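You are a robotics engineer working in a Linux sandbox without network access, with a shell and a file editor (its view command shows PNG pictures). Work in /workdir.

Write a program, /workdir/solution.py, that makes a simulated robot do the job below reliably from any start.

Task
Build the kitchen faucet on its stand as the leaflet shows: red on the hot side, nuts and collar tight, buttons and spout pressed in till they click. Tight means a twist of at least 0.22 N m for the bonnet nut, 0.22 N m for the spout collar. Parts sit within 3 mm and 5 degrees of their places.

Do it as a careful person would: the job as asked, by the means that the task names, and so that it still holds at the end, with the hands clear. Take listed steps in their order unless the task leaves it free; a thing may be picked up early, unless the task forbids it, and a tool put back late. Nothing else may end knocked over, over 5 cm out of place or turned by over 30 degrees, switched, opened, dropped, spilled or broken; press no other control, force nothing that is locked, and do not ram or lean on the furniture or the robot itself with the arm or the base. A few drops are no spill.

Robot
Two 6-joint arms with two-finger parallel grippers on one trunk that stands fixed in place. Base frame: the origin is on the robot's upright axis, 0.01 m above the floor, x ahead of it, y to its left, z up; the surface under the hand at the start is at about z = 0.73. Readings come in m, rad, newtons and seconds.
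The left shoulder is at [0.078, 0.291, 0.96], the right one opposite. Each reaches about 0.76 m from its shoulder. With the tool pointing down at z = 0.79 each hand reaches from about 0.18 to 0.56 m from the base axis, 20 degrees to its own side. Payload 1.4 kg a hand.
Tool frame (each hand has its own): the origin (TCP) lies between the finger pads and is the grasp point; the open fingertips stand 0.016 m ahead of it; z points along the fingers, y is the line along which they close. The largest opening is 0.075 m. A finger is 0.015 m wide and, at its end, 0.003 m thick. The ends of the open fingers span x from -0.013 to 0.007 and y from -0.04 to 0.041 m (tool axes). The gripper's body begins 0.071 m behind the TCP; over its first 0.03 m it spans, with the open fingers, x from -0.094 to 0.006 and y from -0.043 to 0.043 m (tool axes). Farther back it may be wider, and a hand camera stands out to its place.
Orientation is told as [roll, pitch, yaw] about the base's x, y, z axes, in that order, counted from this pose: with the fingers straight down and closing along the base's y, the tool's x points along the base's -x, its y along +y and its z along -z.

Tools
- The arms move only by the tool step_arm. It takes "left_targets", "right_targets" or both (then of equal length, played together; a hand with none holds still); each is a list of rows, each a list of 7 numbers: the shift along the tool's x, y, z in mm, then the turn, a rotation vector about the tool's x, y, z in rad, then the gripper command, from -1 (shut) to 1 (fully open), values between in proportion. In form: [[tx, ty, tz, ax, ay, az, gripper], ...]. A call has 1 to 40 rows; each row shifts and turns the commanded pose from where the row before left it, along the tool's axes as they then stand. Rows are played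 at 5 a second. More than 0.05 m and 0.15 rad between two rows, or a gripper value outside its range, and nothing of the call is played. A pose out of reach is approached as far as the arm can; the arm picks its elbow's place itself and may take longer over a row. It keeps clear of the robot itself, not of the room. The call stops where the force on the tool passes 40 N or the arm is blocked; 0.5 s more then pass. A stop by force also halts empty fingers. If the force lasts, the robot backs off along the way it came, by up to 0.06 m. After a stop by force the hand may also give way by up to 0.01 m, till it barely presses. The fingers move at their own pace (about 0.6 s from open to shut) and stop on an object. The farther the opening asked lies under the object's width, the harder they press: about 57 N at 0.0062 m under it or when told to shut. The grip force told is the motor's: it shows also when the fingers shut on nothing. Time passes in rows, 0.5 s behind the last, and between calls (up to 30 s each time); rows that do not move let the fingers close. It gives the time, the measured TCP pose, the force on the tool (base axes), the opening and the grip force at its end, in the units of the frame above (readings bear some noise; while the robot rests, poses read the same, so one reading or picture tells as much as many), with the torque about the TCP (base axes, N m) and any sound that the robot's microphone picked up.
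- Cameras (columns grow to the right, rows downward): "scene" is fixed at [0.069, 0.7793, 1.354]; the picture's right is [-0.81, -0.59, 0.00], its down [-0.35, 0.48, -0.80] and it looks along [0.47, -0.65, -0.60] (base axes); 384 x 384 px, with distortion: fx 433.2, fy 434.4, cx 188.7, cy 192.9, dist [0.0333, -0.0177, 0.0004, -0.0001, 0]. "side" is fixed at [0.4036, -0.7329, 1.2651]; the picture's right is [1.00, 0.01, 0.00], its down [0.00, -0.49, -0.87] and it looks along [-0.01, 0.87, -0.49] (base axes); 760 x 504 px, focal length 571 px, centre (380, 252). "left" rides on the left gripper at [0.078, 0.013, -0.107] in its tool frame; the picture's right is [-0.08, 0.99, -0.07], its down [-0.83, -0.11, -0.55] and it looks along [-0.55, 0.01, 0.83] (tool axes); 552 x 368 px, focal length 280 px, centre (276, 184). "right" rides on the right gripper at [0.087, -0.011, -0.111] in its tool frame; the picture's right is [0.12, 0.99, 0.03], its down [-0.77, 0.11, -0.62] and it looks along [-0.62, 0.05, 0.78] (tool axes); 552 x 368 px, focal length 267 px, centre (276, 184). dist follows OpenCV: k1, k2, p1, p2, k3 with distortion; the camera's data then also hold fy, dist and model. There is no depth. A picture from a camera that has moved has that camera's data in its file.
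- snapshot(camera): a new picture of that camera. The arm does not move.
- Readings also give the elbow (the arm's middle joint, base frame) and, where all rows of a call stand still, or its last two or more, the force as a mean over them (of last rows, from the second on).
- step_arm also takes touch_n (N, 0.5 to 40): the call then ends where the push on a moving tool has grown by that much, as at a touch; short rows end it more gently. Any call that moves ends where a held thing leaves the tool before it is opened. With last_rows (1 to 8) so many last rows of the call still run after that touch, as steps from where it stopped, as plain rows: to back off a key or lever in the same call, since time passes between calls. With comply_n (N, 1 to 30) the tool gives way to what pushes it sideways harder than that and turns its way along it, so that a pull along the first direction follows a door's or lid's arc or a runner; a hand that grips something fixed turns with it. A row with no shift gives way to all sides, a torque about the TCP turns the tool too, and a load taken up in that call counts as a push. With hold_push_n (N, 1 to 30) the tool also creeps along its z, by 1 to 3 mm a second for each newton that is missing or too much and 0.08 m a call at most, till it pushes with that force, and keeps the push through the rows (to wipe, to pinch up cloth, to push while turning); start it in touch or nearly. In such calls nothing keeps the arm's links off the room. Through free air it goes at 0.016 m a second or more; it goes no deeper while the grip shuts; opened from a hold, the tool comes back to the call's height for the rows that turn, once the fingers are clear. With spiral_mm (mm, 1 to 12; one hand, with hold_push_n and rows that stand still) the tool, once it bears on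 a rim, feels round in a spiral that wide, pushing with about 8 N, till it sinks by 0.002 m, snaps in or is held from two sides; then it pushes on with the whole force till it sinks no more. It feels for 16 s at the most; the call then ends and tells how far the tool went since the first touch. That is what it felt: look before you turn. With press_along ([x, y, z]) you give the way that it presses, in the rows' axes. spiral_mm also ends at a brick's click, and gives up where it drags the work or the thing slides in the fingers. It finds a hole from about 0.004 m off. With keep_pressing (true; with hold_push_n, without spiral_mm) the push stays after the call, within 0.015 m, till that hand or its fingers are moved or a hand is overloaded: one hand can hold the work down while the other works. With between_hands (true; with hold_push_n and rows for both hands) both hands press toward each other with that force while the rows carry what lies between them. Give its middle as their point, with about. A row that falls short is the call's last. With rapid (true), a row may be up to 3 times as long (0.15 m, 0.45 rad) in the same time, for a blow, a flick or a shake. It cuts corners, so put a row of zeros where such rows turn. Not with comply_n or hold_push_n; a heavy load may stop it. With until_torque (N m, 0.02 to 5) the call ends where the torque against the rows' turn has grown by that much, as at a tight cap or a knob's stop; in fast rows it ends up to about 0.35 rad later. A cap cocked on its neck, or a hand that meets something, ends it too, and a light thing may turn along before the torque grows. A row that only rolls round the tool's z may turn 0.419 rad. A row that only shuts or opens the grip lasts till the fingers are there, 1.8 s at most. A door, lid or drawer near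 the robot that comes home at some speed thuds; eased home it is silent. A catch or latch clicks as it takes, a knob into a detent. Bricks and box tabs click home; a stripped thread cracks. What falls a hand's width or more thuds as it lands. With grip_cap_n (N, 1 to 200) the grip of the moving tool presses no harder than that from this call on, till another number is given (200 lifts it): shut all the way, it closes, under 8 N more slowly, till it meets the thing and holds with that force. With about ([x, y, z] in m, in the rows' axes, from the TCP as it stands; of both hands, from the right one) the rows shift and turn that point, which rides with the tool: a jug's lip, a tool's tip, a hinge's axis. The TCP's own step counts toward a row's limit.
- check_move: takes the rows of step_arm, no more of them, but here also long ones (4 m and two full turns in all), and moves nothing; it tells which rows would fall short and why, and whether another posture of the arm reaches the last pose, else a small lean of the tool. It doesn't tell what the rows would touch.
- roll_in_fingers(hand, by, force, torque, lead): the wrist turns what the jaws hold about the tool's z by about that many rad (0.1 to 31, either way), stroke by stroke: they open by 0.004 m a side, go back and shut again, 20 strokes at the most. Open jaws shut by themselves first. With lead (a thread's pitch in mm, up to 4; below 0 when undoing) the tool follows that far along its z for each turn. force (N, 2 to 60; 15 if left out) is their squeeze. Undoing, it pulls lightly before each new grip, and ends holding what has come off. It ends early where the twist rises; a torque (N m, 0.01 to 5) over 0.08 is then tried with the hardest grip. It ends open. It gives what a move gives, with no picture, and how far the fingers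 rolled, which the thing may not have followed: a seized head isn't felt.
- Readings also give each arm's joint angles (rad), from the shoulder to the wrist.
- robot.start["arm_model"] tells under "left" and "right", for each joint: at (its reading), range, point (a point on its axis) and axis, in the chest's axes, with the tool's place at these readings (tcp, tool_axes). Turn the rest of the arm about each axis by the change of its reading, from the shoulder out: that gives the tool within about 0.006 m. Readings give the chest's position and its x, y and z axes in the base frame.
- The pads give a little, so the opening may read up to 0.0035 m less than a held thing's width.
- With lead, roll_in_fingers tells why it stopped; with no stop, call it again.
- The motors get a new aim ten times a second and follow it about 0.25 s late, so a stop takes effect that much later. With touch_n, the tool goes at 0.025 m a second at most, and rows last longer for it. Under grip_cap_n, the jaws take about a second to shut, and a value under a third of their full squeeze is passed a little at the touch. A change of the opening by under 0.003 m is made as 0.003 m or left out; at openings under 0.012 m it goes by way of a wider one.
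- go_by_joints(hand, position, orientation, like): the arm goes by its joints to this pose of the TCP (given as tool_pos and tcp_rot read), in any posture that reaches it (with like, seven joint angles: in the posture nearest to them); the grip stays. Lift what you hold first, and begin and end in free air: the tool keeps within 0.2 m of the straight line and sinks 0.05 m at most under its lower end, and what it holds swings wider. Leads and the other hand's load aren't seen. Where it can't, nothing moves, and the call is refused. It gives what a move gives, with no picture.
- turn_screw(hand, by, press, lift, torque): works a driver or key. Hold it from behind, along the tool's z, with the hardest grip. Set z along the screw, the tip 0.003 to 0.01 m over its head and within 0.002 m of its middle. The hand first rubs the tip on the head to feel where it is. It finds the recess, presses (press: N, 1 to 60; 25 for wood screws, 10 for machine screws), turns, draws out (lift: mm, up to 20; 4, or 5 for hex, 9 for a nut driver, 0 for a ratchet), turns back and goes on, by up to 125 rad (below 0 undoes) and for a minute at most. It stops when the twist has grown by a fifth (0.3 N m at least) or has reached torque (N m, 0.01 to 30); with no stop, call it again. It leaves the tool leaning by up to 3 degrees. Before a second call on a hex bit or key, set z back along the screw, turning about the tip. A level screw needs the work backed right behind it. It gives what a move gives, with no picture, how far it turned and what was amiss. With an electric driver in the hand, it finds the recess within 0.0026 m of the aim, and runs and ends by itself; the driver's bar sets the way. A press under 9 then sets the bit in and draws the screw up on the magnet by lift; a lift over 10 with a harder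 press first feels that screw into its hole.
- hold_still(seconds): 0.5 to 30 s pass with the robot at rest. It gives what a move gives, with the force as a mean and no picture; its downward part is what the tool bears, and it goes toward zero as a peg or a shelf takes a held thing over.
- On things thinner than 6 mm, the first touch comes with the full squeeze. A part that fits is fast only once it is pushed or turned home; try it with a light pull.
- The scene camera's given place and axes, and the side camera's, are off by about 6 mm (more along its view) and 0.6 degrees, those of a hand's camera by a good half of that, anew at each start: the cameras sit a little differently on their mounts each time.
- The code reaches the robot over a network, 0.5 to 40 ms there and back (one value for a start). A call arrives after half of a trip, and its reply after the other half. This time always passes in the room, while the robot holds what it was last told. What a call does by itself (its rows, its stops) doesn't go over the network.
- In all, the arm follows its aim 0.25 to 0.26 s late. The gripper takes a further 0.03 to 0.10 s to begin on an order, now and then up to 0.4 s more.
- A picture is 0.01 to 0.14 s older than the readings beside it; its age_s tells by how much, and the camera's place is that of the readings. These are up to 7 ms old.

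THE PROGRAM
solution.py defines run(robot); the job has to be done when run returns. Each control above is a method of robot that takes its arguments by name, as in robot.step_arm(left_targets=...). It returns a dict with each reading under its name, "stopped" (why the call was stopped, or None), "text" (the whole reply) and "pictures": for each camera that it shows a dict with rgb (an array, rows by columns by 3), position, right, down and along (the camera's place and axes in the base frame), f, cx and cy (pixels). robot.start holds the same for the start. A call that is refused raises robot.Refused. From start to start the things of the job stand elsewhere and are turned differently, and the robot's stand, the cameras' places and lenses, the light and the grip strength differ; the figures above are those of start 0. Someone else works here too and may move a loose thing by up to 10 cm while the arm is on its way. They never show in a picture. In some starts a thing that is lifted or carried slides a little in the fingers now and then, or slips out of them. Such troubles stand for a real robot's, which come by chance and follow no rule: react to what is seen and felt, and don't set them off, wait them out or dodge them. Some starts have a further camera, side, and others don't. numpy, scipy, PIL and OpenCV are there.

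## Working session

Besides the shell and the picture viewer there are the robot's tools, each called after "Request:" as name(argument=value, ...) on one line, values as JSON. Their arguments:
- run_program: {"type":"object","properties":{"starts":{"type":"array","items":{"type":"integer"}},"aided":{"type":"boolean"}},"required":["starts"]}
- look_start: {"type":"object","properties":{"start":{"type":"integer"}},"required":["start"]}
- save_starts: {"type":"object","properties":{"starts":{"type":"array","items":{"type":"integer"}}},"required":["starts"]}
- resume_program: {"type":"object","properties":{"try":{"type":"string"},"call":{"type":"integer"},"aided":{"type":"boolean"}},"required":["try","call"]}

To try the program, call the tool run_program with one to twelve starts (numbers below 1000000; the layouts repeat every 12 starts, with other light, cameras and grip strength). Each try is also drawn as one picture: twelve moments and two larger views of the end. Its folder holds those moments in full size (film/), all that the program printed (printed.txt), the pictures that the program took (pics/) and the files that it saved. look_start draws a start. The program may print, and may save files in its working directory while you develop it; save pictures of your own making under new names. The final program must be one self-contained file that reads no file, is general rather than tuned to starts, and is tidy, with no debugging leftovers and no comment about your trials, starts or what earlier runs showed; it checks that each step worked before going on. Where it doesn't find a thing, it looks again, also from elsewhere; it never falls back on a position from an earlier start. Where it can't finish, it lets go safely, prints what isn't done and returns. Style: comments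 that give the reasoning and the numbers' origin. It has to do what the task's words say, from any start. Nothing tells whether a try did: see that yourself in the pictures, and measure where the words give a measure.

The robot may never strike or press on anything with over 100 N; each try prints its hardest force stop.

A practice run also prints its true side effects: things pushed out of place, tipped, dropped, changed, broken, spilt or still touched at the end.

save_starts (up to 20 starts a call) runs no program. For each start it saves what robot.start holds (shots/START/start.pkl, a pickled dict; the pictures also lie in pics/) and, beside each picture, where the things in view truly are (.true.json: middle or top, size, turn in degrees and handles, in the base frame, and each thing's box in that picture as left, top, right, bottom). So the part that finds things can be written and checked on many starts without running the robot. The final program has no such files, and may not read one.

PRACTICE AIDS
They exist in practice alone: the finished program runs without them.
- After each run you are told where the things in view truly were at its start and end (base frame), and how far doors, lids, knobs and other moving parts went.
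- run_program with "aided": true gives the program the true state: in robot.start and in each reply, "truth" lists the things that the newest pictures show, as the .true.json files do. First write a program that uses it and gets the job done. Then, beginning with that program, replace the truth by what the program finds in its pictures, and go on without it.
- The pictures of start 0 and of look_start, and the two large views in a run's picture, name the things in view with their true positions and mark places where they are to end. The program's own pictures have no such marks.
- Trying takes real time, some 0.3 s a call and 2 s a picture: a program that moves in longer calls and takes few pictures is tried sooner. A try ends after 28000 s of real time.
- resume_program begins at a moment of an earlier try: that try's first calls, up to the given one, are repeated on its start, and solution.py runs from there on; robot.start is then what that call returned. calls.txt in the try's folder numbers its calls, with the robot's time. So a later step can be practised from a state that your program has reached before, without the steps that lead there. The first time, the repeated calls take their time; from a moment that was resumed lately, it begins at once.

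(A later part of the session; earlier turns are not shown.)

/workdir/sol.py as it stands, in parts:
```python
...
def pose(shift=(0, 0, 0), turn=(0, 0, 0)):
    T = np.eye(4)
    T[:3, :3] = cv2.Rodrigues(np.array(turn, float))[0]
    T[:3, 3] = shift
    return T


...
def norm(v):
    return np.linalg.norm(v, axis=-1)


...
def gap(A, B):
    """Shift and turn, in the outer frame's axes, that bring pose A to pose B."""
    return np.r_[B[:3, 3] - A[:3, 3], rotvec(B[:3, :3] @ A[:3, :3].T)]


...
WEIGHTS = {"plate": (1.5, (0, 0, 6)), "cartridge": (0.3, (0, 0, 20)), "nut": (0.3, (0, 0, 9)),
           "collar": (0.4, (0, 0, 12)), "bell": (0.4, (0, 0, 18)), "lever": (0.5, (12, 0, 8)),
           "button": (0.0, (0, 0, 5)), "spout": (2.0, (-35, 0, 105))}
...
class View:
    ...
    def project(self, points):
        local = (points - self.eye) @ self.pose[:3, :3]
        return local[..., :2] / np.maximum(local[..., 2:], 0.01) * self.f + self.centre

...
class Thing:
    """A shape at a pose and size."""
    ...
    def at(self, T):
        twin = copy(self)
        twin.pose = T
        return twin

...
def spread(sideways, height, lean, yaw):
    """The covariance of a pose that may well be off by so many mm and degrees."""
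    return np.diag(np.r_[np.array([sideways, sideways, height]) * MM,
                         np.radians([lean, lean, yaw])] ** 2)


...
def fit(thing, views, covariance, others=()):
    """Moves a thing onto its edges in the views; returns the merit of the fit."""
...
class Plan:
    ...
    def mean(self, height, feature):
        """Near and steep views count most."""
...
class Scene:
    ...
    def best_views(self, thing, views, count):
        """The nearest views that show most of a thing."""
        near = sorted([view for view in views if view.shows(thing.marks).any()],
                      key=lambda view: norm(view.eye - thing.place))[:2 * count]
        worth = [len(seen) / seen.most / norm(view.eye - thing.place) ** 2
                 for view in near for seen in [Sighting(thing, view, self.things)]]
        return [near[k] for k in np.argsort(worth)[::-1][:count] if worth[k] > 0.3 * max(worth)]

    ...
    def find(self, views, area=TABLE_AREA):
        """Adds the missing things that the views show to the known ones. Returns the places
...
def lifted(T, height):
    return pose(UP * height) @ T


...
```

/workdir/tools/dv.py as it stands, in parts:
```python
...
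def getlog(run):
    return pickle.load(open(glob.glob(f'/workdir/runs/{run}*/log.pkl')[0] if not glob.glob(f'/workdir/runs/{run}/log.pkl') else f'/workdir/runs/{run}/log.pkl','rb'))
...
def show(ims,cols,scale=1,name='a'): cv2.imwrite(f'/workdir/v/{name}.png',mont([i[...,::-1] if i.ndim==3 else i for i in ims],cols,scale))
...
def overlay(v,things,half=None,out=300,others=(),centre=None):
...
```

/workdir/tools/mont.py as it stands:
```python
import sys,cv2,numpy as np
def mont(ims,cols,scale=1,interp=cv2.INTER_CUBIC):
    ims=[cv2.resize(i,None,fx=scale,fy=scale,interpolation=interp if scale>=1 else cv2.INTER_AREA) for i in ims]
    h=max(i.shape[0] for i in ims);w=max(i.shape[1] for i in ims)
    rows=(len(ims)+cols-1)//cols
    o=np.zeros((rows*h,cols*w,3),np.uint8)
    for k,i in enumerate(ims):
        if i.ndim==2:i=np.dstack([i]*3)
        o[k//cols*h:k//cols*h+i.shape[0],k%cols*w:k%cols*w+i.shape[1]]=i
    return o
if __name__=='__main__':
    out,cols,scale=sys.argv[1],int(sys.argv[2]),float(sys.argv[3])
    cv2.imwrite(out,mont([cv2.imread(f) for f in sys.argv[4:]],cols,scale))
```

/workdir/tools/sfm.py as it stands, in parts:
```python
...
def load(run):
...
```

```bash
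cd /workdir && cat src/75_move.py src/80_hand.py
```

```text
# ---------------------------------------------------------------------------------------------
# Moving through free air, and looking
# ---------------------------------------------------------------------------------------------

FOREARM = np.array(list(product(np.linspace(0, 275, 7), (-35, 35), (0, 90)))) * MM
BERTH = 0.028  # m that a travelling arm keeps from things, since it trails and cuts corners


def thinned(points, spacing):
    return points[np.unique((points / spacing).round(), axis=0, return_index=True)[1]]


def room_along(scene, arm, path):
    """The clearance of the arm and its load at each posture."""
    hand = thinned(hand_skin(arm, round(max(arm.width, (arm.jaws + 1) * OPENING / 2) / MM)), 0.015)
    if arm.load:
        hand = np.r_[hand, apply(arm.hold, thinned(arm.load.shape.skin, 0.01) * arm.load.size)]
    frames = chain(arm.base, path)
    points = np.concatenate([skin @ F[:, :3, :3].transpose(0, 2, 1) + F[:, None, :3, 3]
                             for F, skin in ((frames[2], FOREARM), (frames[6], hand))], axis=1)
    floor = scene.table + scene.headroom
    return np.minimum(scene.clearance(points), points[..., 2].min(axis=1) - floor)


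def bulk_of(arm):
    """An arm as a thing, which the other arm has to keep clear of."""
    frames, bulk = chain(arm.base, arm.q), Thing("fingers", np.eye(4), 1)
    limbs = Shape().box(-60, 60, -60, 60, 0, 320).box(-60, 310, -65, 65, -40, 125)
    bulk.shape = Shape()
    bulk.shape.solids = [limb.placed(frame) for limb, frame in zip(limbs.solids, frames[1:])] \
        + [Shape().box(-60, 60, -60, 60, -120, 50).solids[0].placed(frames[3])] \
        + [Solid(apply(frames[6], corners)) for corners in hand_pieces(arm, arm.width)]
    return bulk


def raised(arm, q, height):
    """A posture with the hand that much higher: straight up as far as the arm can, and on
    from there with the shoulder."""
    heights = np.linspace(height, 0, 9)
    above = inverse(arm.base, np.array([lifted(forward(arm.base, q), h) for h in heights]))
    k = np.argmax(np.r_[arm.slack(above[:-1]) > 0.04, True])
    return above[k] + np.eye(6)[1] * (height - heights[k]) / jacobian(arm.base, above[k])[2, 1]


def withdrawn(arm, q, distance):
    """A posture with the hand that far back along its fingers, or else that much higher."""
    back = inverse(arm.base, forward(arm.base, q) @ pose(-UP * distance))
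    return back if arm.slack(back) > 0 else raised(arm, q, distance)


def travel(scene, arm, goal):
    """Goes to a posture by the shortest way that keeps clear, rising or drawing in on it."""
    for other in scene.arms:
        if not (other is arm or other.load or other.parked or goal is arm.parking):
            travel(scene, other, other.parking)
    if not (arm.aim_known and arm.load):
        arm.fix_aim()
    ends, arm.trim = (arm.q, goal), np.zeros(6)
    stops = []
    for q in ends:
        drawn_in = np.r_[q[0], arm.parking[1:4], q[4:]]
        stops += [q] + [raised(arm, q, h) for h in (0.03, 0.07, 0.12, 0.2)] + [drawn_in]
        stops += [(stops[-3] + drawn_in) / 2, drawn_in - [0, 0.1, 0.45, -0.4, 0, 0],
                  withdrawn(arm, q, 0.12)]
    last = len(stops) // 2

    @cache
    def leg(a, b):
        count = int(3 * arm.rows(np.linspace(stops[a], stops[b], 4)).sum()) + 2
        return np.linspace(stops[a], stops[b], count)[1:] if a != b else np.zeros((0, 6))

    @cache
    def spare(a, b):
        """Close to its ends a way need only gain clearance."""
        if a == b:
            return 0.0
        tips = forward(arm.base, leg(a, b))[:, :3, 3]
        need = np.min([room - 2 * MM + 0.15 * np.maximum(norm(tips - tip) - 0.04, 0)
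                       for room, tip in zip(end_rooms, end_tips)], axis=0)
        return min((room_along(scene, arm, leg(a, b)) - np.minimum(need, BERTH)).min(),
                   arm.slack(leg(a, b)).min() - min(arm.slack(ends[0]), 0), 0.0)

    end_rooms = room_along(scene, arm, np.array(ends))
    end_tips = forward(arm.base, np.array(ends))[:, :3, 3]
    ways = [((0, a), (a, b), (b, last)) for a in range(last) for b in range(last, len(stops))]
    # Someone may have moved a thing into the way, so a long one should lie high.
    low = forward(arm.base, np.array(stops))[:, 2, 3] < scene.table + 0.095
    low = 12 * low * (norm(np.diff(end_tips[:, :2], axis=0)) > 0.06)
    ways.sort(key=lambda way: sum(len(leg(a, b)) + 6 * (a != b) for a, b in way)
              + low[list(way[1])].sum())
    for short in (0, 4 * MM, 10 * MM):
        for way in ways:
            if all(spare(*way[k]) >= -short for k in (0, 2, 1)):
                dbg('   travel', arm.side, way, short, end_rooms * 1000)
                return arm.follow(*[leg(a, b) for a, b in way if a != b])
    raise Trouble(f"there is no clear way for the {arm.side} arm")


def viewpoints(scene, spot, count, slope, across):
    """(arm, posture) pairs from which empty hands see a spot from different sides, at about so
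    many degrees from straight down, and as nearly across a direction as they can."""
    found = []
    sides, slopes, rolls, stretches = (v.ravel() for v in np.meshgrid(
        np.arange(12) * np.pi / 6, np.radians(slope + np.array([-15, 0, 15])), np.arange(16) * np.pi / 8, (1, 1.25, 1.6)))
    # The spot is put 15 degrees above the picture's middle and 17 aside, clear of the fingers.
    cameras = spin(2, sides) @ spin(1, slopes + np.pi) @ spin(2, rolls)
    cameras[:, :3, 3] = spot - cameras[:, :3, 2] * 0.23 * stretches[:, None]
    eyes, cameras = cameras[:, :3, 3], cameras @ spin(1, 0.3) @ spin(0, -0.26)
    hidden = {tuple(eye): any(thing.hides(spot + 0.06 * unit(eye - spot)[None], eye, 5 * MM)[0]
                              for thing in scene.things) for eye in np.unique(eyes, axis=0)}
    arms = [arm for arm in scene.arms if not arm.load]
    postures = np.array([inverse(arm.base, cameras @ inv(arm.mount)) for arm in arms])
    costs = np.array([strain(arm, cameras @ inv(arm.mount)) + 0.3 * np.nan_to_num(norm(q - arm.q))
                      for arm, q in zip(arms, postures)])
    costs += 2 * stretches + 8 * (slopes - np.radians(slope)) ** 2
    costs += [5 * hidden[tuple(eye)] + 10 * (unit(eye - spot) @ across) ** 2 for eye in eyes]
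    while len(found) < count and np.isfinite(costs.min()):
        a, k = np.unravel_index(costs.argmin(), costs.shape)
        costs[a, k] = np.inf
        if room_along(scene, arms[a], postures[a, k:k + 1])[0] > BERTH:
            found.append((arms[a], postures[a, k]))
            costs += 6 * np.exp(-(norm(unit(eyes - spot) - unit(eyes[k] - spot)) / 0.4) ** 2)
            costs[a] -= 0.5
    return sorted(found, key=lambda each: (each[0].side, each[1][5]))


def look_at(scene, spot, count, slope, across=(0, 0, 0)):
    views = []
    for arm, posture in viewpoints(scene, spot, count, slope, across):
        with suppress(Trouble):
            travel(scene, arm, posture)
            if arm.width > 0.02:
                arm.set_grip(4 * MM)
            views.append(arm.look())
        if not arm.parked and any(other.load for other in scene.arms):
            travel(scene, arm, arm.parking)
    return views


def seek_out(scene, views, area, rounds):
    """Adds views of an area to the list till the missing things are found there."""
    visited = [(9, 9)]
    for left in range(rounds, -1, -1):
        spots = scene.find(views, area) if views else [np.mean(area, axis=0)]
        spots = [spot for spot in spots if norm(np.array(visited) - spot).min() > 0.06]
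        if not (scene.missing and left and spots):
            return
        dbg('SEARCH', scene.missing, spots[0] * 1000)
        visited.append(spots[0])
        new = look_at(scene, np.r_[spots[0], scene.table + 0.02], 3, slope=28)
        with suppress(Trouble):  # without common marks the readings have to do
            register(scene.arms, scene.views, new)
        views += new


# Tool poses for the first sweep, as (reach, height, tilt, yaw, roll): above all that stands on
# the table, and as unlike each other as can be, which is what calibration needs.
SWEEP = [(0.29, 0.96, -0.15, 0.0, 0.2), (0.43, 1.0, 0.3, 1.3, 0.0), (0.33, 0.98, 0.25, -0.3, -0.25),
         (0.43, 1.0, 0.2, -1.3, 0.1), (0.29, 0.96, -0.1, 0.5, -0.1), (0.45, 1.0, 0.3, 0.0, 0.15)]


def sweep(arms, first):
    """Each hand in turn takes pictures all over its side of the table."""
    def go(arm, q):
        arm.follow(np.linspace(arm.q, q, 12)[1:])

    views = []
    for arm in arms:
        arm.fix_aim()
    go(arms[0], arms[0].parking)
    for arm in arms[::-1]:
        own = []
        for k, bearing in enumerate(np.linspace(-0.75, 1.7, 15) * np.sign(arm.parking[0])):
            reach, height, tilt, yaw, roll = SWEEP[(first + k) % len(SWEEP)]
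            arm.set_grip(OPENING if k < 3 else 4 * MM, wait=False)  # shut fingers hide less
            go(arm, inverse(arm.base, pose(arm.foot * [1, 1, 0], UP * bearing)
                            @ pose([reach, 0, height], [0, -tilt, 0]) @ spin(0, roll)
                            @ spin(2, yaw) @ FINGERS_DOWN))
            own.append(arm.look())
        go(arm, arm.parking)
        find_mount(arm, own[:3])
        views += own
    for view in views:
        view.place_camera()
    return views


# ---------------------------------------------------------------------------------------------
# Taking parts and fitting them
# ---------------------------------------------------------------------------------------------

def gauge(sideways, height, lean, yaw):
    """Takes a miss (shift, turn) to shares of the mm and degrees that are allowed."""
    return inv(np.sqrt(spread(sideways, height, lean, yaw)))


def within(gauge, miss):
    return np.abs(gauge @ miss).max() < 1


def steer(arm, point, miss, gauge):
    """Nudges those joints that promise to leave least of a miss at a point; each joint that
    moves adds its scatter."""
    J, miss, options = gauge @ jacobian(arm.base, arm.q, point), gauge @ miss, []
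    for used in list(product((0, 1), repeat=6))[1:]:
        A = J * used
        change = np.linalg.solve(A.T @ A + np.eye(6) / 0.1 ** 2, A.T @ miss)
        scatter = norm(A.T) * (0.7 * SCATTER + 0.1 * np.abs(change))
        options.append((norm(np.r_[A @ change - miss, scatter]), change))
    return arm.nudge(min(options, key=FIRST)[1])


def settle(arm, goal, gauge, tries=8):
    """Corrects by the readings until the tool is at a pose. False if it is held back."""
    for _ in range(tries):
        miss = gap(arm.tool, goal)
        if within(gauge, miss):
            break
        if not steer(arm, goal[:3, 3], miss, gauge):
            return False
    return within(gauge / 2.5, gap(arm.tool, goal))


def slipping(tool, part, shift, turn, roll):
    """The covariance of a held part's pose: between the pads it can only slide and swivel
    (by so many mm and degrees), or roll about its own axis."""
    x, y, z = tool[:3, :3].T
    modes = np.array([np.r_[x * shift * MM, 0, 0, 0], np.r_[z * shift * MM, 0, 0, 0],
                      carried(part.place - tool[:3, 3]) @ np.r_[0, 0, 0, y * np.radians(turn)],
                      np.r_[0, 0, 0, part.pose[:3, 2] * np.radians(roll)]])
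    droop = 0.3 + 12 * abs((part.place - tool[:3, 3]) @ y)  # a part held by its end
    return modes.T @ modes + spread(0.4, 1.5 * droop, droop, droop)


SURE_MERIT = 0.45  # close up, a fit with less may be a false one


def sight_loose(scene, arm, part, doubt):
    """Looks at a part on the table and puts it where it is seen. One fit finds it from no more
    than about 3 mm off, so there are several, from starts across the line of sight."""
    view, others, held_up = arm.look(), scene.screens(part), scene.support(part)
    least = LEAST_MERIT[part.kind]
    unsure, fits = spread(2, 2, 0.3 + (part.fallen or part.kind == "spout"), doubt), []
    level = part.pose if part.fallen else pose(part.place, UP * yaw_of(part.pose))
    # Seen from the side, the block's edge passes for the spout's flange.
    surely = 3 if held_up and part.kind == "spout" else doubt - 2
    for step in sorted(product(range(-3, 4), repeat=2), key=norm):
        if norm(step) > surely and max(fits, key=FIRST)[0] > max(SURE_MERIT, least):
            break
        seen = part.at(pose(view.pose[:3, :2] @ step * 3.5 * MM) @ level)
        block = [under.at(lifted(seen.pose, -2 * MM)) for under in held_up if under.kind == "block"]
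        merit = fit(seen, [view], unsure, others + block)
        if part.colour and not has_colour(seen, [view], others):
            merit *= 0.7
        fits.append((merit - 0.01 * norm(step), merit, seen))
    merit, seen = max(fits, key=FIRST)[1:]
    if part.kind == "cartridge":
        merit = fit_loose(seen, [view], spread(0.7, 0.7, 0.2, 4), others)
    dbg('  loose', part, f'{merit:.2f}', gap(part.pose, seen.pose) * 1000); note(view, seen)
    if merit < 0.85 * least:
        scene.lose(part)
        raise Trouble(f"the {part} is not where it was")
    change, part.pose = gap(part.pose, seen.pose), seen.pose
    if abs(change[5]) > 0.4:
        raise Trouble(f"the {part} is turned another way")


def sight_held(arm, view, others):
    """Finds the held part in a view, where it was in the fingers or where it has slid to."""
    part, hold, tips = arm.load, arm.hold, pose(0.7 * FINGERTIP[0])
    part.pose = view.tool @ hold
    merit = best = fit(part, [view], slipping(view.tool, part, 0.7, 0.4, 1.5), others)
    slips = [(k * 0.15, 0) for k in range(-6, 7)] + [(0, k * 4 * MM) for k in (-3, -2, -1, 1, 2, 3)]
    for swivel, shift in slips if merit < SURE_MERIT else [(0, 0)]:
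        slid = part.at(view.tool @ tips @ spin(1, swivel) @ inv(tips) @ hold @ pose(UP * shift))
        merit_slid = fit(slid, [view], slipping(view.tool, slid, 3, 4, 5), others)
        if merit_slid - 0.06 - 0.1 * abs(swivel) > best:
            dbg('  SLID', f'{merit:.2f} {merit_slid:.2f}', gap(part.pose, slid.pose) * 1000)
            merit, best = merit_slid, merit_slid - 0.06 - 0.1 * abs(swivel)
            part.pose, arm.hold = slid.pose, inv(view.tool) @ slid.pose
    return merit


def sight_grip(arm):
    """Finds out how the load really lies in the fingers."""
    view, part = arm.look(), arm.load
    part.pose = view.tool @ arm.hold
    merit = fit(part, [view], slipping(view.tool, part, 1.2, 0.7, 5))
    dbg('  held', f'{merit:.2f}', gap(arm.hold, inv(view.tool) @ part.pose) * 1000); note(view, part)
    arm.hold = inv(view.tool) @ part.pose
    sight_held(arm, view, ())


def grasp(scene, arm, part, grip):
    """Shuts the fingers on a part where it stands."""
    tool, opening = best_turn(scene, arm, part, part.pose, grip, draw_out(scene, part))[1:]
    planned = inv(grip.tool)
    part.pose, arm.grip = tool @ planned, grip

    def short_by(distance):
        return grip.backed(part.pose @ grip.tool, distance)

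    scene.failed_tools.append(tool)  # until it has worked
    arm.set_grip(opening, wait=False)
    travel(scene, arm, backed(arm, inverse(arm.base, tool), 0.045))
    sight_loose(scene, arm, part, 4)
    down = False
    for higher in np.array([0, 0.5, 1, 1.5]) * MM:
        if not down:  # at first, and again if a finger has come down on the part or the table
            arm.follow(arm.line(short_by(0.025)))
            settle(arm, short_by(0.025), gauge(2, 8, 2, 2), 4)
            arm.follow(arm.line(short_by(3 * MM + higher)))
        down = settle(arm, short_by(higher), gauge(1.5, 1.5, 1.5, 1.5), 5)
        sight_loose(scene, arm, part, 2)
        miss = gap(arm.tool, short_by(higher))
        dbg('  pick miss', miss * 1000)
        if within(gauge(2, 2, 2, 4), miss):
            break
    if not within(gauge(5, 5, 5, 10), miss):
        raise Trouble(f"the hand does not get to the {part}")
    hold = inv(arm.tool) @ part.pose
    scene.things.remove(part)
    arm.set_grip(0, grip_cap_n=200)
    dbg('  width', arm.width, grip.width)
    if abs(arm.width - grip.width) > 5 * MM:
        raise Trouble(f"the fingers shut to {arm.width / MM:.0f} mm on the {part}")
    # The pads centre the part and set it square to themselves.
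    arm.hold = moved(planned, gap(planned, hold) * [1, 0, 1, 0, 1, 0])
    arm.load, arm.load_width = part, arm.width
    scene.failed_tools.pop()


def pick_up(scene, arm, part, grip):
    """Lifts a part. The hand strays by some millimetres as it rises, so it edges away from
    what stands near, unless the part has to come out of a holder."""
    grasp(scene, arm, part, grip)
    start, aside = arm.tool, 0.012 * (part.kind not in ("cartridge", "plate", "spout"))
    goals = np.array([pose([x, y, draw_out(scene, part)]) @ start
                      for x, y in product((0, -aside, aside), repeat=2)])
    q = inverse(arm.base, goals)
    rooms = [min(room_along(scene, arm, each[None])[0], 0.015) if arm.slack(each) > 0 else -1
             for each in q]
    goal = goals[np.argmax(rooms)]
    for _ in range(3):
        if goal[2, 3] - arm.tool[2, 3] > 0.012:
            arm.follow(arm.line(goal), pace=0.3)
    dbg('  lift', gap(start, goal)[:3] * 1000, gap(start, arm.tool)[:3] * 1000)
    if goal[2, 3] - arm.tool[2, 3] > 0.03:
        arm.follow(arm.line(start), pace=0.3)
        scene.things.append(part)
        let_go(arm)
        scene.failed_tools.append(start)
        raise Trouble(f"the {part} jams in its holder")
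    sight_grip(arm)


def hover(scene, arm, goal, rise, exact):
    """Carries the load to so far over a pose; returns the tool's pose down there."""
    as_held = copy(arm.grip)
    as_held.tool = inv(arm.hold)
    for grip in (arm.grip, as_held):
        tool = best_turn(scene, arm, arm.load, goal, grip, rise, exact)[1]
        if tool is not None:
            tool = tool @ inv(grip.tool) @ as_held.tool
            if arm.slack(inverse(arm.base, lifted(tool, rise))) > -0.05:
                travel(scene, arm, inverse(arm.base, lifted(tool, rise)))
                return tool
    raise Trouble(f"the {arm.side} hand cannot bring the {arm.load} there")


def set_down(scene, arm, goal):
    """Lowers the load to a place, and 5 mm more, by which the heights may be off."""
    part, tool = arm.load, hover(scene, arm, goal, 0.03, False)
    arm.follow(arm.line(lifted(tool, 10 * MM)), pace=0.5)
    settle(arm, lifted(tool, 10 * MM), gauge(3, 6, 1.5, 1.5), 4)
    arm.follow(arm.line(lifted(arm.tool, tool[2, 3] - arm.tool[2, 3] - 5 * MM)), pace=0.1)
    there = arm.tool @ arm.hold
    part.pose = pose([*there[:2, 3], goal[2, 3]], UP * yaw_of(there))
    let_go(arm)
    scene.things.append(part)


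def backed(arm, q, distance):
    """A posture with the open hand that far back on its way to a grip."""
    return (withdrawn if arm.grip and arm.grip.away[2] == -1 else raised)(arm, q, distance)


def let_go(arm):
    """Opens the fingers and draws them away."""
    arm.load = None
    arm.relax()
    arm.set_grip(arm.width + 0.014)
    arm.follow([backed(arm, arm.q, far) for far in np.linspace(0, 0.04, 5)[1:]], pace=0.5)


def slide(scene, arm, part, tool, shift):
    """Presses the shut fingertips on a part and draws it over the table. They go a little
    behind its middle, or it would tip over its leading edge."""
    to_tool = tool[:3, 3] - part.place - 3.5 * MM * unit(shift)

    def over(height):
        return pose(part.place + to_tool - tool[:3, 3] + UP * height) @ tool

    arm.grip = None
    scene.failed_tools.append(tool)  # until it has worked
    arm.set_grip(0, wait=False)
    travel(scene, arm, raised(arm, inverse(arm.base, tool), 0.035))
    for doubt in (4, 2, 2):
        sight_loose(scene, arm, part, doubt)
        if doubt > 2:
            arm.follow(arm.line(over(7 * MM)))
        settle(arm, over(4 * MM), gauge(1.5, 3, 3, 3), 4)
    goal = over(-2 * MM)
    press = arm.effort(arm.q, -UP * 4)
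    arm.follow(arm.line(goal), pace=0.1, lead=press)
    arm.follow(arm.line(pose(shift) @ goal), pace=0.08, lead=press + arm.effort(arm.q, 2 * unit(shift)))
    slid = (arm.tool - goal)[:3, 3] * [1, 1, 0]
    arm.follow([raised(arm, arm.q, height) for height in (0.01, 0.02, 0.03)], pace=0.5)
    part.pose = pose(slid) @ part.pose
    dbg('SLIDE', shift * 1000, slid * 1000)
    sight_loose(scene, arm, part, 5)
    scene.failed_tools.pop()


def swivel(scene, arm, spout, grip, turn):
    """Turns the spout where it stands."""
    place = spout.place
    grasp(scene, arm, spout, grip)
    upright = pose((arm.tool @ arm.hold)[:3, 3])
    arm.follow([q for q in inverse(arm.base, upright @ spin(2, np.linspace(0, turn, 9)[1:])
                                   @ inv(upright) @ arm.tool) if arm.slack(q) > -0.1], pace=0.4)
    spout.pose = pose(place, UP * yaw_of(arm.tool @ arm.hold))
    scene.things.append(spout)
    let_go(arm)
```

```bash
cd /workdir && cat tools/dv.py | head -120; cat dev/rec.py; cat tools/resume.sh tools/build.sh
```

```text
import sys,pickle,glob;sys.path[:0]=['/workdir','/workdir/tools']
from sol import *
import sol
from mont import mont
np.set_printoptions(precision=1,suppress=True,linewidth=200)
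def getlog(run):
    return pickle.load(open(glob.glob(f'/workdir/runs/{run}*/log.pkl')[0] if not glob.glob(f'/workdir/runs/{run}/log.pkl') else f'/workdir/runs/{run}/log.pkl','rb'))
def dec(p): return {**p,'rgb':cv2.imdecode(np.frombuffer(p['rgb'],np.uint8),1)}
def show(ims,cols,scale=1,name='a'): cv2.imwrite(f'/workdir/v/{name}.png',mont([i[...,::-1] if i.ndim==3 else i for i in ims],cols,scale))
sol.dbg=print
class FakeRobot:
    def __init__(s,st): s.start=st
def loadviews(run,raw=True):
    "views with uncalibrated poses (raw) or as the program had them"
    L=getlog(run);rb=FakeRobot(L[0][2]);arms={h:Arm(rb,h) for h in('left','right')};V=[]
    for i,(n,kw,r,x) in enumerate(L):
        if 'time' in r:
            for a in arms.values(): a.read(r)
        if 'cp' in x:
            T=np.eye(4);T[:3,:3]=x['cR'];T[:3,3]=x['cp'];arms[x['h']].aim=inverse(arms[x['h']].base,T)
        if n=='snapshot' and kw['camera'] in arms:
            a=arms[kw['camera']]
            if 'aim' in x: a.aim=x['aim']
            if not raw: a.offset=x['offset'];a.mount=x['mount']
            v=View(dec(r['pictures'][a.side]),a);v.call=i;v.x=x;v.truth=r.get('truth');V.append(v)
    return L,list(arms.values()),V
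def overlay(v,things,half=None,out=300,others=(),centre=None):
    S=[Sighting(t,v,list(others)+list(things)) for t in things]
    P=[s.outline()[1] for s in S]
    c=centre if centre is not None else ((P[0].min(0)+P[0].max(0))/2 if len(P[0]) else v.project(things[0].place))
    if half is None: half=np.ptp(P[0],axis=0).max()/2+8 if len(P[0]) else 50
    k=out/(2*half);M=np.array([[k,0,out/2-k*c[0]],[0,k,out/2-k*c[1]]])
    im=cv2.warpAffine(v.rgb,M,(out,out),flags=cv2.INTER_CUBIC)
    for p,col in zip(P,[(0,255,0),(0,255,255),(255,0,255)]*20):
        for u in p@M[:,:2].T+M[:,2]: cv2.circle(im,tuple((u*16).round().astype(int)),10,col,-1,cv2.LINE_AA,4)
    return np.ascontiguousarray(im[::-1,::-1])
import warnings;warnings.filterwarnings('ignore',message='.*slice.*')
def ortho(T,z,xr,yr,k,W):
    x,y=np.meshgrid(np.arange(-xr,xr,1/k),np.arange(-yr,yr,1/k),indexing='ij');P=apply(T,np.stack([-x,-y,z+0*x],-1)*MM);a=[];
    for v in W:
        p=v.project(P).astype(np.float32);im=cv2.remap(v.rgb,p,None,1).astype(np.float32);im[cv2.remap(v.free,p,None,0)==0]=np.nan;a.append(im)
    im=np.nan_to_num(np.nanmean(a,0)).astype(np.uint8);im[::10*k,::4]=255;im[::4,::10*k]=255;return im
def groups(pairs,reach=1.2,minn=15):
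    "pairs: list of Sighting; per edge group the sideways(out)/up correction in mm"
    sh=pairs[0].thing.shape;gid=np.repeat(np.arange(len(sh.groups)),sh.groups);rows=[]
    for s in pairs:
        if not len(s):continue
        t,v=s.thing,s.view;w,p,n=s.outline();e=sh.edges[s.index]
        d=np.where(e[:,6:]!=0,unit(s.points-e[:,:3]),unit(np.cross(e[:,3:6],UP)))@t.pose[:3,:3].T
        rows.append((s,p,n,gid[s.index],np.c_[((v.project(w+d*MM)-p)*n).sum(1),((v.project(w+t.pose[:3,2]*MM)-p)*n).sum(1)]))
    X=np.zeros((len(sh.groups),2));G=np.concatenate([r[3] for r in rows]);J=np.vstack([r[4] for r in rows])
    for it in range(6):
        o,m=map(np.concatenate,zip(*[s.peaks(p+n*(j*X[g]).sum(1)[:,None],n,reach if it<3 else .9) for s,p,n,g,j in rows]))
        for g in set(G):
            k=G==g;A=J[k]*m[k,None];X[g]+=np.linalg.solve(A.T@A+np.eye(2)*.3,A.T@(o[k]*m[k]))
    for g in sorted(set(G)):
        e=sh.edges[gid==g];c=e[:,:3].mean(0)/MM;k=G==g
        if k.sum()>=minn: print(f"  {t.kind} g{g} c=({c[0]:.1f},{c[1]:.1f},{c[2]:.1f})",f"sil {e[0,6]/MM:.1f}" if e[0,6] else ('line' if abs(e[0,3:6]@e[len(e)//3,3:6])>.999 else f"r={norm(e[:,:3]/MM-c).mean():.1f}"),f"n={k.sum()} m={m[k].mean():.2f} out {X[g,0]:+.1f} up {X[g,1]:+.1f}")
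def truethings(T,size=None):
    "truth list -> Things"
    out=[]
    if size is None: size=[t['size'][0]/.2615 for t in T if 'plate' in t['name']][0]
    for t in T:
        k=t['name'].split()[-1];c=np.array(t['centre']);a=np.radians(t['yaw'])
        if k in('leaflet','carton'):continue
        c[2]=t['foot_top_z'][0]
        if k in('plate','cartridge','spout'):a+=np.pi/2
        P=pose(c,[0,0,a])
        if k=='lever':P=P@pose([-.0255*size,0,0])
        if k=='spout':P=P@pose([.0535*size,0,0])
        out.append(Thing(k,P,size,{'hot':'red','cold':'blue'}.get(t['name'].split()[0])));out[-1].tilt=t['tilt']
    return out
def mkthing(k,P,size,c,added):
    t=Thing(k,P,size,c)
    for kk,T in added:t.shape=t.shape.joined(SHAPES[kk],T)
    return t
def getview(L,i):
    "the view of call i as the program had it, and the things it noted"
    n,kw,r,x=L[i];a=Arm(FakeRobot(L[0][2]),x['side']);a.errors=x['errors'];a.mount=x['mount'];a.motors=x['motors'];a.aim=x['aim'];a.width=x['width']
    v=View(dec(r['pictures'][a.side]),a);v.pose=x.get('pose',v.pose);v.call=i;v.truth=r.get('truth');return v,[mkthing(*t) for t in x.get('things',[])]
def full(L,i,k=1.5,marks=True):
    v,T=getview(L,i);im=cv2.resize(v.rgb,None,fx=k,fy=k,interpolation=cv2.INTER_CUBIC)
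    for t,col in zip(T if marks else [],[(0,255,0),(0,255,255),(255,0,255)]*9):
        s=Sighting(t,v,T)
        if len(s):
            for u in (s.outline()[1]+.5)*k-.5: cv2.circle(im,tuple((u*16).round().astype(int)),9,col,-1,cv2.LINE_AA,4)
    cv2.putText(im,str(i),(5,20),0,.6,(255,255,0),2);return im
class Replay:
    "gives the logged replies in order"
    class Refused(Exception):pass
    def __init__(s,L): s.L=L;s.i=0;s.start=L[0][2]
    def __getattr__(s,n):
        def f(**kw):
            s.i+=1;m,_,r,_=s.L[s.i];assert m==n,(s.i,m,n)
            return {**r,'pictures':{c:dec(p) for c,p in r['pictures'].items()}}
        return f
def swept(run):
    L=getlog(run);R=Replay(L);arms=[Arm(R,h) for h in('left','right')];return L,arms,sweep(arms)
def alltruth(L,upto=66):
    T={}
    for e in L[:upto]:
        for t in e[2].get('truth') or []:
            if not any(k[0]==t['name'] and norm(np.array(k[1:])-t['centre'][:2])<.01 for k in T):T[(t['name'],*t['centre'][:2])]=t
    return truethings(list(T.values()))
import resource
def mem(): return resource.getrusage(0).ru_maxrss//1024
def newrobot(arms):
    r=Shape().box(-150, 177, -447, 447, 795, 872)
    for a in arms:r.turned([(74, 860), (74, 1050)], *a.foot[:2] / MM)
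    return r.solids
def state(run,key=None):
    "the scene kept at a STATE call"
    g=dict(vars(sol));exec(open('/workdir/dev/rec.py').read().split('def keep')[1].join(['import pickle\ndef keep','']).split('job=run')[0],g)
    L=getlog(run);D=pickle.load(open(f'/workdir/runs/{run}/states.pkl','rb'));key=key or min(D)
    S,more=g['restore'](FakeRobot({**L[0][2],**{k:v for e in L[:key+1] for k,v in e[2].items() if k[:5] in('left_','right')}}),D[key]);S.robot=newrobot(S.arms)
    if key==min(D):S.find_table_spots()
    else:S.table_spots=state(run).table_spots
    return S
def scene_at(n,step):
    "layout n, planned up to that step (parts taken in y order)"

# ---- development only
import pickle, time, traceback, base64, zlib
np.set_printoptions(precision=1,suppress=True,linewidth=200)
LOG=[];_T0=time.time();_F=[];STATES={}
def dbg(*a):
    if not _F: _F.append(open('dbg.txt','w'))
    print(' '.join(' '.join(map(str,(len(LOG)-1,)+a)).split()).replace('[ ','['),file=_F[0],flush=True)
def note(view,*things):
    LOG[view.call][3]['pose']=view.pose.copy()
    LOG[view.call][3].setdefault('things',[]).extend((t.kind,t.pose.copy(),t.size,t.colour,list(getattr(t.shape,'added',[]))) for t in things)
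class Rec:
    def __init__(s,r): s._r=r;s.start=r.start;s.Refused=r.Refused;s._add('start',{},r.start)
    def _add(s,n,kw,r):
        d=dict(r);d['pictures']={c:{**p,'rgb':cv2.imencode('.png',p['rgb'])[1].tobytes()} for c,p in r.get('pictures',{}).items()}
        LOG.append([n,kw,d,{}])
        ex=[l for l in r['text'].split('\n') if not l.startswith(('time','left_','right_','chest','left joints','right joints','taken','stops so far'))]
        if ex: dbg('   >>',n,ex)
    def __getattr__(s,n):
        def f(**kw):
            r=getattr(s._r,n)(**kw);s._add(n,kw,r);return r
        return f
_look=Arm.look;_play=Arm.play
def _look2(self,*a,**k):
    v=_look(self,*a,**k);LOG[-1][3].update(side=self.side,q=v.q.copy(),errors=self.errors.copy(),mount=self.mount.copy(),width=v.width,aim=self.aim.copy(),motors=self.motors.copy(),pose=v.pose.copy());v.call=len(LOG)-1;return v
def _play2(self,aims,**k):
    m=self.motors.copy()
    try: _play(self,aims,**k)
    finally: LOG[-1][3].update(side=self.side,before=m,aims=np.array(aims),after=self.motors.copy(),load=self.load and self.load.kind,by=traceback.extract_stack()[-2].name)
Arm.look=_look2;Arm.play=_play2
def truth(part):
    "truth of the same kind nearest to the part: xy mm, foot over table, yaw, tilt"
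    table=min(t['foot_top_z'][0] for e in LOG for t in e[2].get('truth') or [{'foot_top_z':[9]}])
    for e in LOG[::-1]:
        if e[0]=='snapshot':
            c=[t for t in e[2].get('truth') or [] if t['name'].endswith(part.kind)]
            if not c:return None
            t=min(c,key=lambda t:norm(t['centre']-part.place));return 'T',round(t['centre'][0]*1000),round(t['centre'][1]*1000),round((t['foot_top_z'][0]-table)*1000),t['yaw'],t['tilt']
def keep(scene,**more):
    "state for a resumed try"
    tt=lambda t:(t.kind,t.pose,t.size,t.colour,list(getattr(t.shape,'added',[])))
    STATES[len(LOG)-1]=pickle.dumps(dict(arms=[{**{k:getattr(a,k) for k in('errors','mount','hold','jaws','aim')},'load':a.load and tt(a.load)} for a in scene.arms],things=[tt(t) for t in scene.things],robot=[f.points for f in scene.robot],tall=[f.points for f in scene.tall_things],bare=scene.table_spots[:,:2].astype('f2'),wanted=dict(scene.wanted),last_seen=[tt(t) for t in scene.last_seen.values()],plain={k:v for k,v in vars(scene).items() if np.isscalar(v)},more=more))
    dbg('STATE',more)
def mkthing(k,P,size,c,added):
    t=Thing(k,P,size,c)
    for kk,T in added:t.shape=t.shape.joined(SHAPES[kk],T)
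    return t
_joined=Shape.joined
def _joined2(self,o,T):
    b=_joined(self,o,T);b.added=list(getattr(self,'added',[]))+[([k for k in SHAPES if SHAPES[k] is o][0],T)];return b
Shape.joined=_joined2
def restore(robot,blob):
    d=pickle.loads(blob);arms=[Arm(robot,h) for h in('left','right')]
    for a,s in zip(arms,d['arms']):
        vars(a).update(s);a.load=a.load and mkthing(*a.load);a.jaws=s.get('grip',a.jaws);a.grip=None
    S=Scene.__new__(Scene);vars(S).update(d['plain']);S.arms=arms;S.views=[];S.things=[mkthing(*t) for t in d['things']];S.stand=S.things[0];S.fitted=[Thing(k,S.stand.pose@pose(T[:3,3]*S.size,rotvec(T[:3,:3])),S.size) for k,T in d['things'][0][4]];S.robot=[Solid(p) for p in d.get('robot') or d['fixtures']];S.tall_things=[Solid(p) for p in d.get('tall',[])];S.table_spots=np.c_[d['bare'][:,:2].astype(float),np.full(len(d['bare']),S.table)];S.failed_tools=[];S.last_seen={(t[0],t[3]):mkthing(*t) for t in d.get('last_seen',[])};S.wanted=Counter(d.get('wanted') or [s[:2] for s in STEPS[d['more'].get('n',0):]])
    return S,d['more']
job=run
def run(robot):
    import threading,_thread
    dog=threading.Timer(6000,_thread.interrupt_main);dog.daemon=True;dog.start()
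    try: main(Rec(robot))
    except BaseException: dbg(traceback.format_exc());print(traceback.format_exc()[-80:])
    finally: dog.cancel();dbg('real s',round(time.time()-_T0));pickle.dump(LOG,open('log.pkl','wb'));pickle.dump(STATES,open('states.pkl','wb'))
# tools/resume.sh RUN CALL main.py : builds solution.py with that state embedded
cd /workdir; tools/build.sh; cat > /tmp/mkblob.py <<F
from dv import *
import base64
d=pickle.loads(pickle.load(open('runs/$1/states.pkl','rb'))[$2]);d['bare']=state('$1').table_spots[:,:2].astype('f2')
print('BLOB=base64.b64decode(%r)'%base64.b64encode(pickle.dumps(d)));print('LAST=${4:-99}')
F
./py /tmp/mkblob.py > /tmp/blob.py; tools/build.sh $3 /tmp/blob.py
cd /workdir; cat src/*.py > sol.py
if [ -n "$1" ]; then cat sol.py dev/rec.py "$@" > solution.py; else cp sol.py solution.py; fi
python3 -m py_compile solution.py
```

```bash
cd /workdir && time ./py /tmp/fd.py 043_start98
```

```text
98 634 bell 94 [ 514 -177] [(0.36),0,508,-177),(0.35),0,685,-4),(0.27),1,603,-226),(0.29),0,513,-181),(0.28),0,685,-11)] FOUND 10
real	0m10.093s
user	0m8.731s
sys	0m1.299s
```

```bash
cd /workdir && cat > /tmp/fb.py <<'E'
from dv import *
sol.dbg=lambda*a:0
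run='043_start98'
S,D=pickle.load(open(f'/tmp/drop_{run}.pkl','rb'));known=list(S.things)
i,tr,W=D[0];print(tr,len(W))
kind='bell';col=None
now=[t for v in W for t in v.truth]
S.things=[t for t in known if t.kind not in WEIGHTS or norm((t.middle-tr['centre'])[:2])>.03 and any(u['name'].endswith(t.kind) and norm((t.middle-u['centre'])[:2])<.03 for u in now)]
S.wanted=Counter(t.name for t in S.things)+Counter([(kind,col)]);S.last_seen={(kind,col):Thing(kind,pose([9,9,0]),S.size,col)}
c=np.mean([v.eye+v.pose[:3,2]*.23 for v in W],0)[:2]
S.find(W,c+[[-.25],[.25]]);t=S.things[-1];print(t.pose.round(2),S.table)
B=S.best_views(t,W,5)
ims=[overlay(v,[t],out=280) for v in B]
ims+=[overlay(v,[t.at(lifted(t.pose,9))],out=280,centre=v.project(t.middle),half=45) for v in B]
show(ims,len(B))
pickle.dump((t,B,S.things),open('/tmp/fb.pkl','wb'))
E
./py /tmp/fb.py
```

```text
{'name': 'trim bell', 'centre': [0.514, -0.177, 0.764], 'size': [0.048, 0.048, 0.031], 'yaw': 21.0, 'tilt': 94, 'foot_top_z': [0.73, 0.797]} 3
[[ 0.  -0.9 -0.3  0.5]
 [-0.1 -0.3  0.9 -0.2]
 [-1.  -0.  -0.1  0.8]
 [ 0.   0.   0.   1. ]] 0.7433387005382904
```

View /workdir/v/a.png

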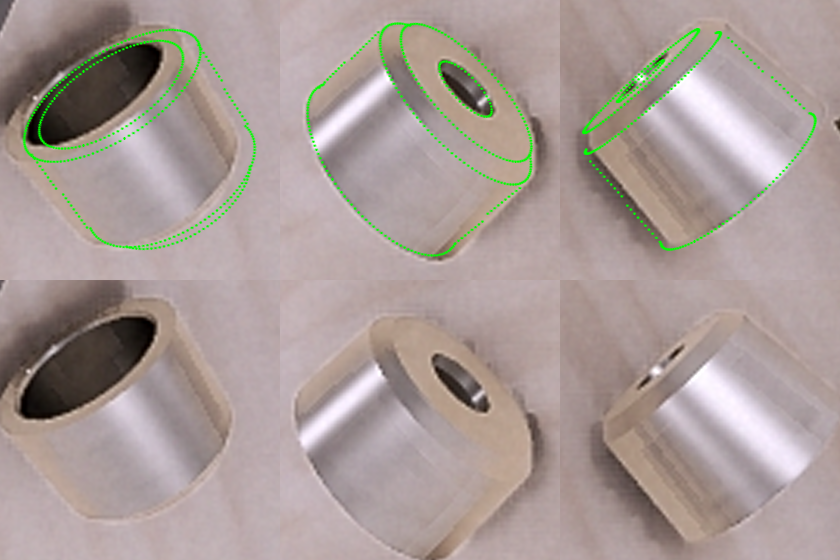

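```bash
cd /workdir && grep -l "drop_" /tmp/*.py | xargs ls -t | head; cat $(grep -l "dump.*drop_" /tmp/*.py | head -1); cat src/55_calib.py | sed -n 60,116p
```

```text
/tmp/fb.py
/tmp/fd.py
/tmp/mkd.py
from dv import *
import os
sol.dbg=lambda*a:0
for run in sys.argv[1:]:
    L=getlog(run);R=Replay(L);arms=[Arm(R,h) for h in('left','right')];A={a.side:a for a in arms}
    def view(i):
        n,kw,r,x=L[i];a=A[x['side']];a.read(r);a.motors=x['motors'];a.aim=x['aim'];a.width=x['width'];v=View(dec(r['pictures'][a.side]),a);v.call=i;v.truth=r.get('truth');return v
    snaps=[i for i,e in enumerate(L) if e[0]=='snapshot']
    for i in snaps:L[i][2]={**[e[2] for e in L[:i+1] if 'left_width' in e[2]][-1],**L[i][2]}
    V=[]
    for k in(0,15):
        own=[view(i) for i in snaps[k:k+15]];find_mount(own[0].arm,own[:3]);V+=own
    for v in V:v.place_camera()
    S=Scene(arms,V)
    for _ in range(2):S.find(S.views);S.adjust()
    S.things+=[u for t in S.things for u in S.support(t)];S.find_tall_things();out=[]
    drops=[(int(l.split()[0]),eval(l.split('LIES')[1])) for l in open(f'runs/{run}/dbg.txt') if ' LIES {' in l]
    if run[:3]!='030':
        i={'043':634,'029':556}[run[:3]];drops=[(i,max([t for k in snaps if i-9<k<=i for t in L[k][2]['truth'] if 'bell' in t['name']],key=lambda t:t['tilt']))]
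    for i,tr in drops:
        W=[view(k) for k in snaps if k<=i][-3:]
        with suppress(Trouble):register(S.arms,S.views,W)
        for v in W:[vars(v).pop(k,0) for k in('marks','tones','gradients','free')]
        out.append((i,tr,W));print(run,i,tr['name'],tr['tilt'],round((tr['foot_top_z'][0]-S.table)*1000),[int(v.shows(np.array([tr['centre']]))[0]) for v in W])
    S.views=S.rays=[]
    for a in arms:a.robot=None
    pickle.dump((S,out),open(f'/tmp/drop_{run}.pkl','wb'))
    def link(self, k):
        """The shift and turn of the k-th view's camera with each unknown."""
        view, link = self.views[k], np.zeros((6, len(self.doubt)))
        arm, own = self.starts[[self.arms.index(view.arm), len(self.arms) + k]]
        link[:, arm:arm + 6] = link[:, own:own + 6] = jacobian(view.arm.base, view.q, view.eye)
        link[:, arm + 6:arm + 8] = carried(view.eye - view.arm.foot)[:, 3:5]
        link[:3, arm + 8:arm + 11] = np.eye(3)
        return link

    def step(self, H, g, settled=0):
        """Solves normal equations for all but the first settled unknowns and moves the cameras;
        returns the further unknowns' step."""
        so_far, step = np.zeros((2, len(g)))
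        so_far[:self.first] = np.concatenate([each.errors for each in self.arms + self.views])
        H, g = H + np.diag(self.doubt ** -2), g - so_far / self.doubt ** 2
        step[settled:] = np.linalg.solve(H[settled:, settled:], g[settled:])
        for each, change in zip(self.arms + self.views, np.split(step, self.starts[1:])):
            each.errors = each.errors + change
        for view in self.views:
            view.place_camera()
        return step[self.first:]

    def meeting(self, rays, allowed):
        """Normal equations that make matched sight lines meet, to within allowed pixels."""
        first, ray_a, second, ray_b = rays
        poses, allowed = np.array([view.pose for view in self.views]), allowed / self.views[0].f
        a = np.einsum("nij,nj->ni", poses[first, :3, :3], ray_a)
        b = np.einsum("nij,nj->ni", poses[second, :3, :3], ray_b)
        between = poses[second, :3, 3] - poses[first, :3, 3]
        length = norm(np.cross(between, a + b)) / 2
        miss = (between * np.cross(a, b)).sum(axis=1) / length
        weight = 1 / (1 + (miss / (2 * allowed)) ** 2) / (1.5 * allowed)
        slopes = np.c_[-np.cross(a, b), np.cross(a, np.cross(b, between)), np.cross(a, b),
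                       np.cross(b, np.cross(between, a))] * (weight / length)[:, None]
        at = np.c_[6 * first[:, None] + np.arange(6), 6 * second[:, None] + np.arange(6)]
        J = sparse.csr_matrix((slopes.ravel(), at.ravel(), np.arange(len(at) + 1) * 12),
                              shape=(len(at), 6 * len(poses)))
        link = np.vstack([self.link(k) for k in range(len(poses))])
        return link.T @ ((J.T @ J) @ link), -link.T @ (J.T @ (miss * weight))


def calibrate(arms, views, rays):
    """A first calibration, from the wood's grain and whatever else two views share."""
    adjustment = Adjustment(arms, views)
    for allowed in np.r_[np.geomspace(25, 0.7, 14), [0.7] * 3]:
        adjustment.step(*adjustment.meeting(rays, allowed))


def register(arms, old, new):
    """Makes new views agree with calibrated ones."""
    rays, adjustment = matched_rays(old + new, len(old)), Adjustment(arms, old + new)
    settled = adjustment.starts[len(arms) + len(old)]
    adjustment.doubt[settled:] *= 3
    for allowed in (8, 5, 3, 2, 1.3, 1, 0.7, 0.7):
        adjustment.step(*adjustment.meeting(rays, allowed), settled)
```

```bash
cd /workdir && cat > /tmp/fb2.py <<'E'
from dv import *
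t,B,T=pickle.load(open('/tmp/fb.pkl','rb'));T=T[:-1]
for v in B:
    u=copy(t);m=fit(u,[v],spread(3,1,2,6),T);print(v.call,v.arm.side,[(x['centre'],x['yaw'],x['tilt']) for x in v.truth if 'bell' in x['name'] and x['tilt']>45],round(m,2),gap(t.pose,u.pose)*1000,v.errors*1000)
u=copy(t);print(fit(u,B,spread(3,3,3,6),T),gap(t.pose,u.pose)*1000)
L=getlog('043_start98')
for i,e in enumerate(L):
    if i>615 and e[0]=='snapshot':print(i,e[2].get('time'),[(x['centre'],x['yaw'],x['tilt']) for x in e[2]['truth'] if 'bell' in x['name'] and x['tilt']>45])
E
./py /tmp/fb2.py | cut -c1-220 | head -30
```

```text
627 right [([0.514, -0.177, 0.764], 21.0, 94)] 0.5 [ 4.5 -1.1 -0.6 42.3 12.6 -3.2] [0. 0. 0. 0. 0. 0.]
634 right [([0.514, -0.177, 0.764], 21.0, 94)] 0.62 [ 0.7  2.4  3.3  1.3 -2.8 29.7] [1.2 0.4 0.6 0.7 1.3 0.2]
631 right [([0.514, -0.177, 0.764], 21.0, 94)] 0.45 [  1.4  -0.9   1.8 -60.9 -17.8 -41.3] [0. 0. 0. 0. 0. 0.]
0.3607883647760025 [  2.1  -0.3  -2.7   1.2  -0.8 -31.4]
616 None []
619 None []
627 None [([0.514, -0.177, 0.764], 21.0, 94)]
631 None [([0.514, -0.177, 0.764], 21.0, 94)]
634 None [([0.514, -0.177, 0.764], 21.0, 94)]
640 None [([0.514, -0.177, 0.764], 21.0, 94)]
643 None [([0.514, -0.177, 0.764], 21.0, 94)]
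649 None [([0.514, -0.177, 0.764], 21.0, 94)]
656 None [([0.514, -0.177, 0.764], 21.0, 94)]
662 None [([0.514, -0.177, 0.764], 21.0, 94)]
666 None [([0.514, -0.177, 0.764], 21.0, 94)]
673 None [([0.514, -0.177, 0.764], 21.0, 94)]
676 None [([0.514, -0.177, 0.764], 21.0, 94)]
680 None [([0.514, -0.177, 0.764], 21.0, 94)]
683 None [([0.514, -0.177, 0.764], 21.0, 94)]
686 None [([0.514, -0.177, 0.764], 21.0, 94)]
689 None [([0.514, -0.177, 0.764], 21.0, 94)]
692 None [([0.514, -0.177, 0.764], 21.0, 94)]
695 None [([0.514, -0.177, 0.764], 21.0, 94)]
698 None [([0.514, -0.177, 0.764], 21.0, 94)]
701 None [([0.514, -0.177, 0.764], 21.0, 94)]
704 None [([0.514, -0.177, 0.764], 21.0, 94)]
707 None [([0.514, -0.177, 0.764], 21.0, 94)]
711 None [([0.514, -0.177, 0.764], 21.0, 94)]
714 None [([0.514, -0.177, 0.764], 21.0, 94)]
717 None [([0.514, -0.177, 0.764], 21.0, 94)]
```

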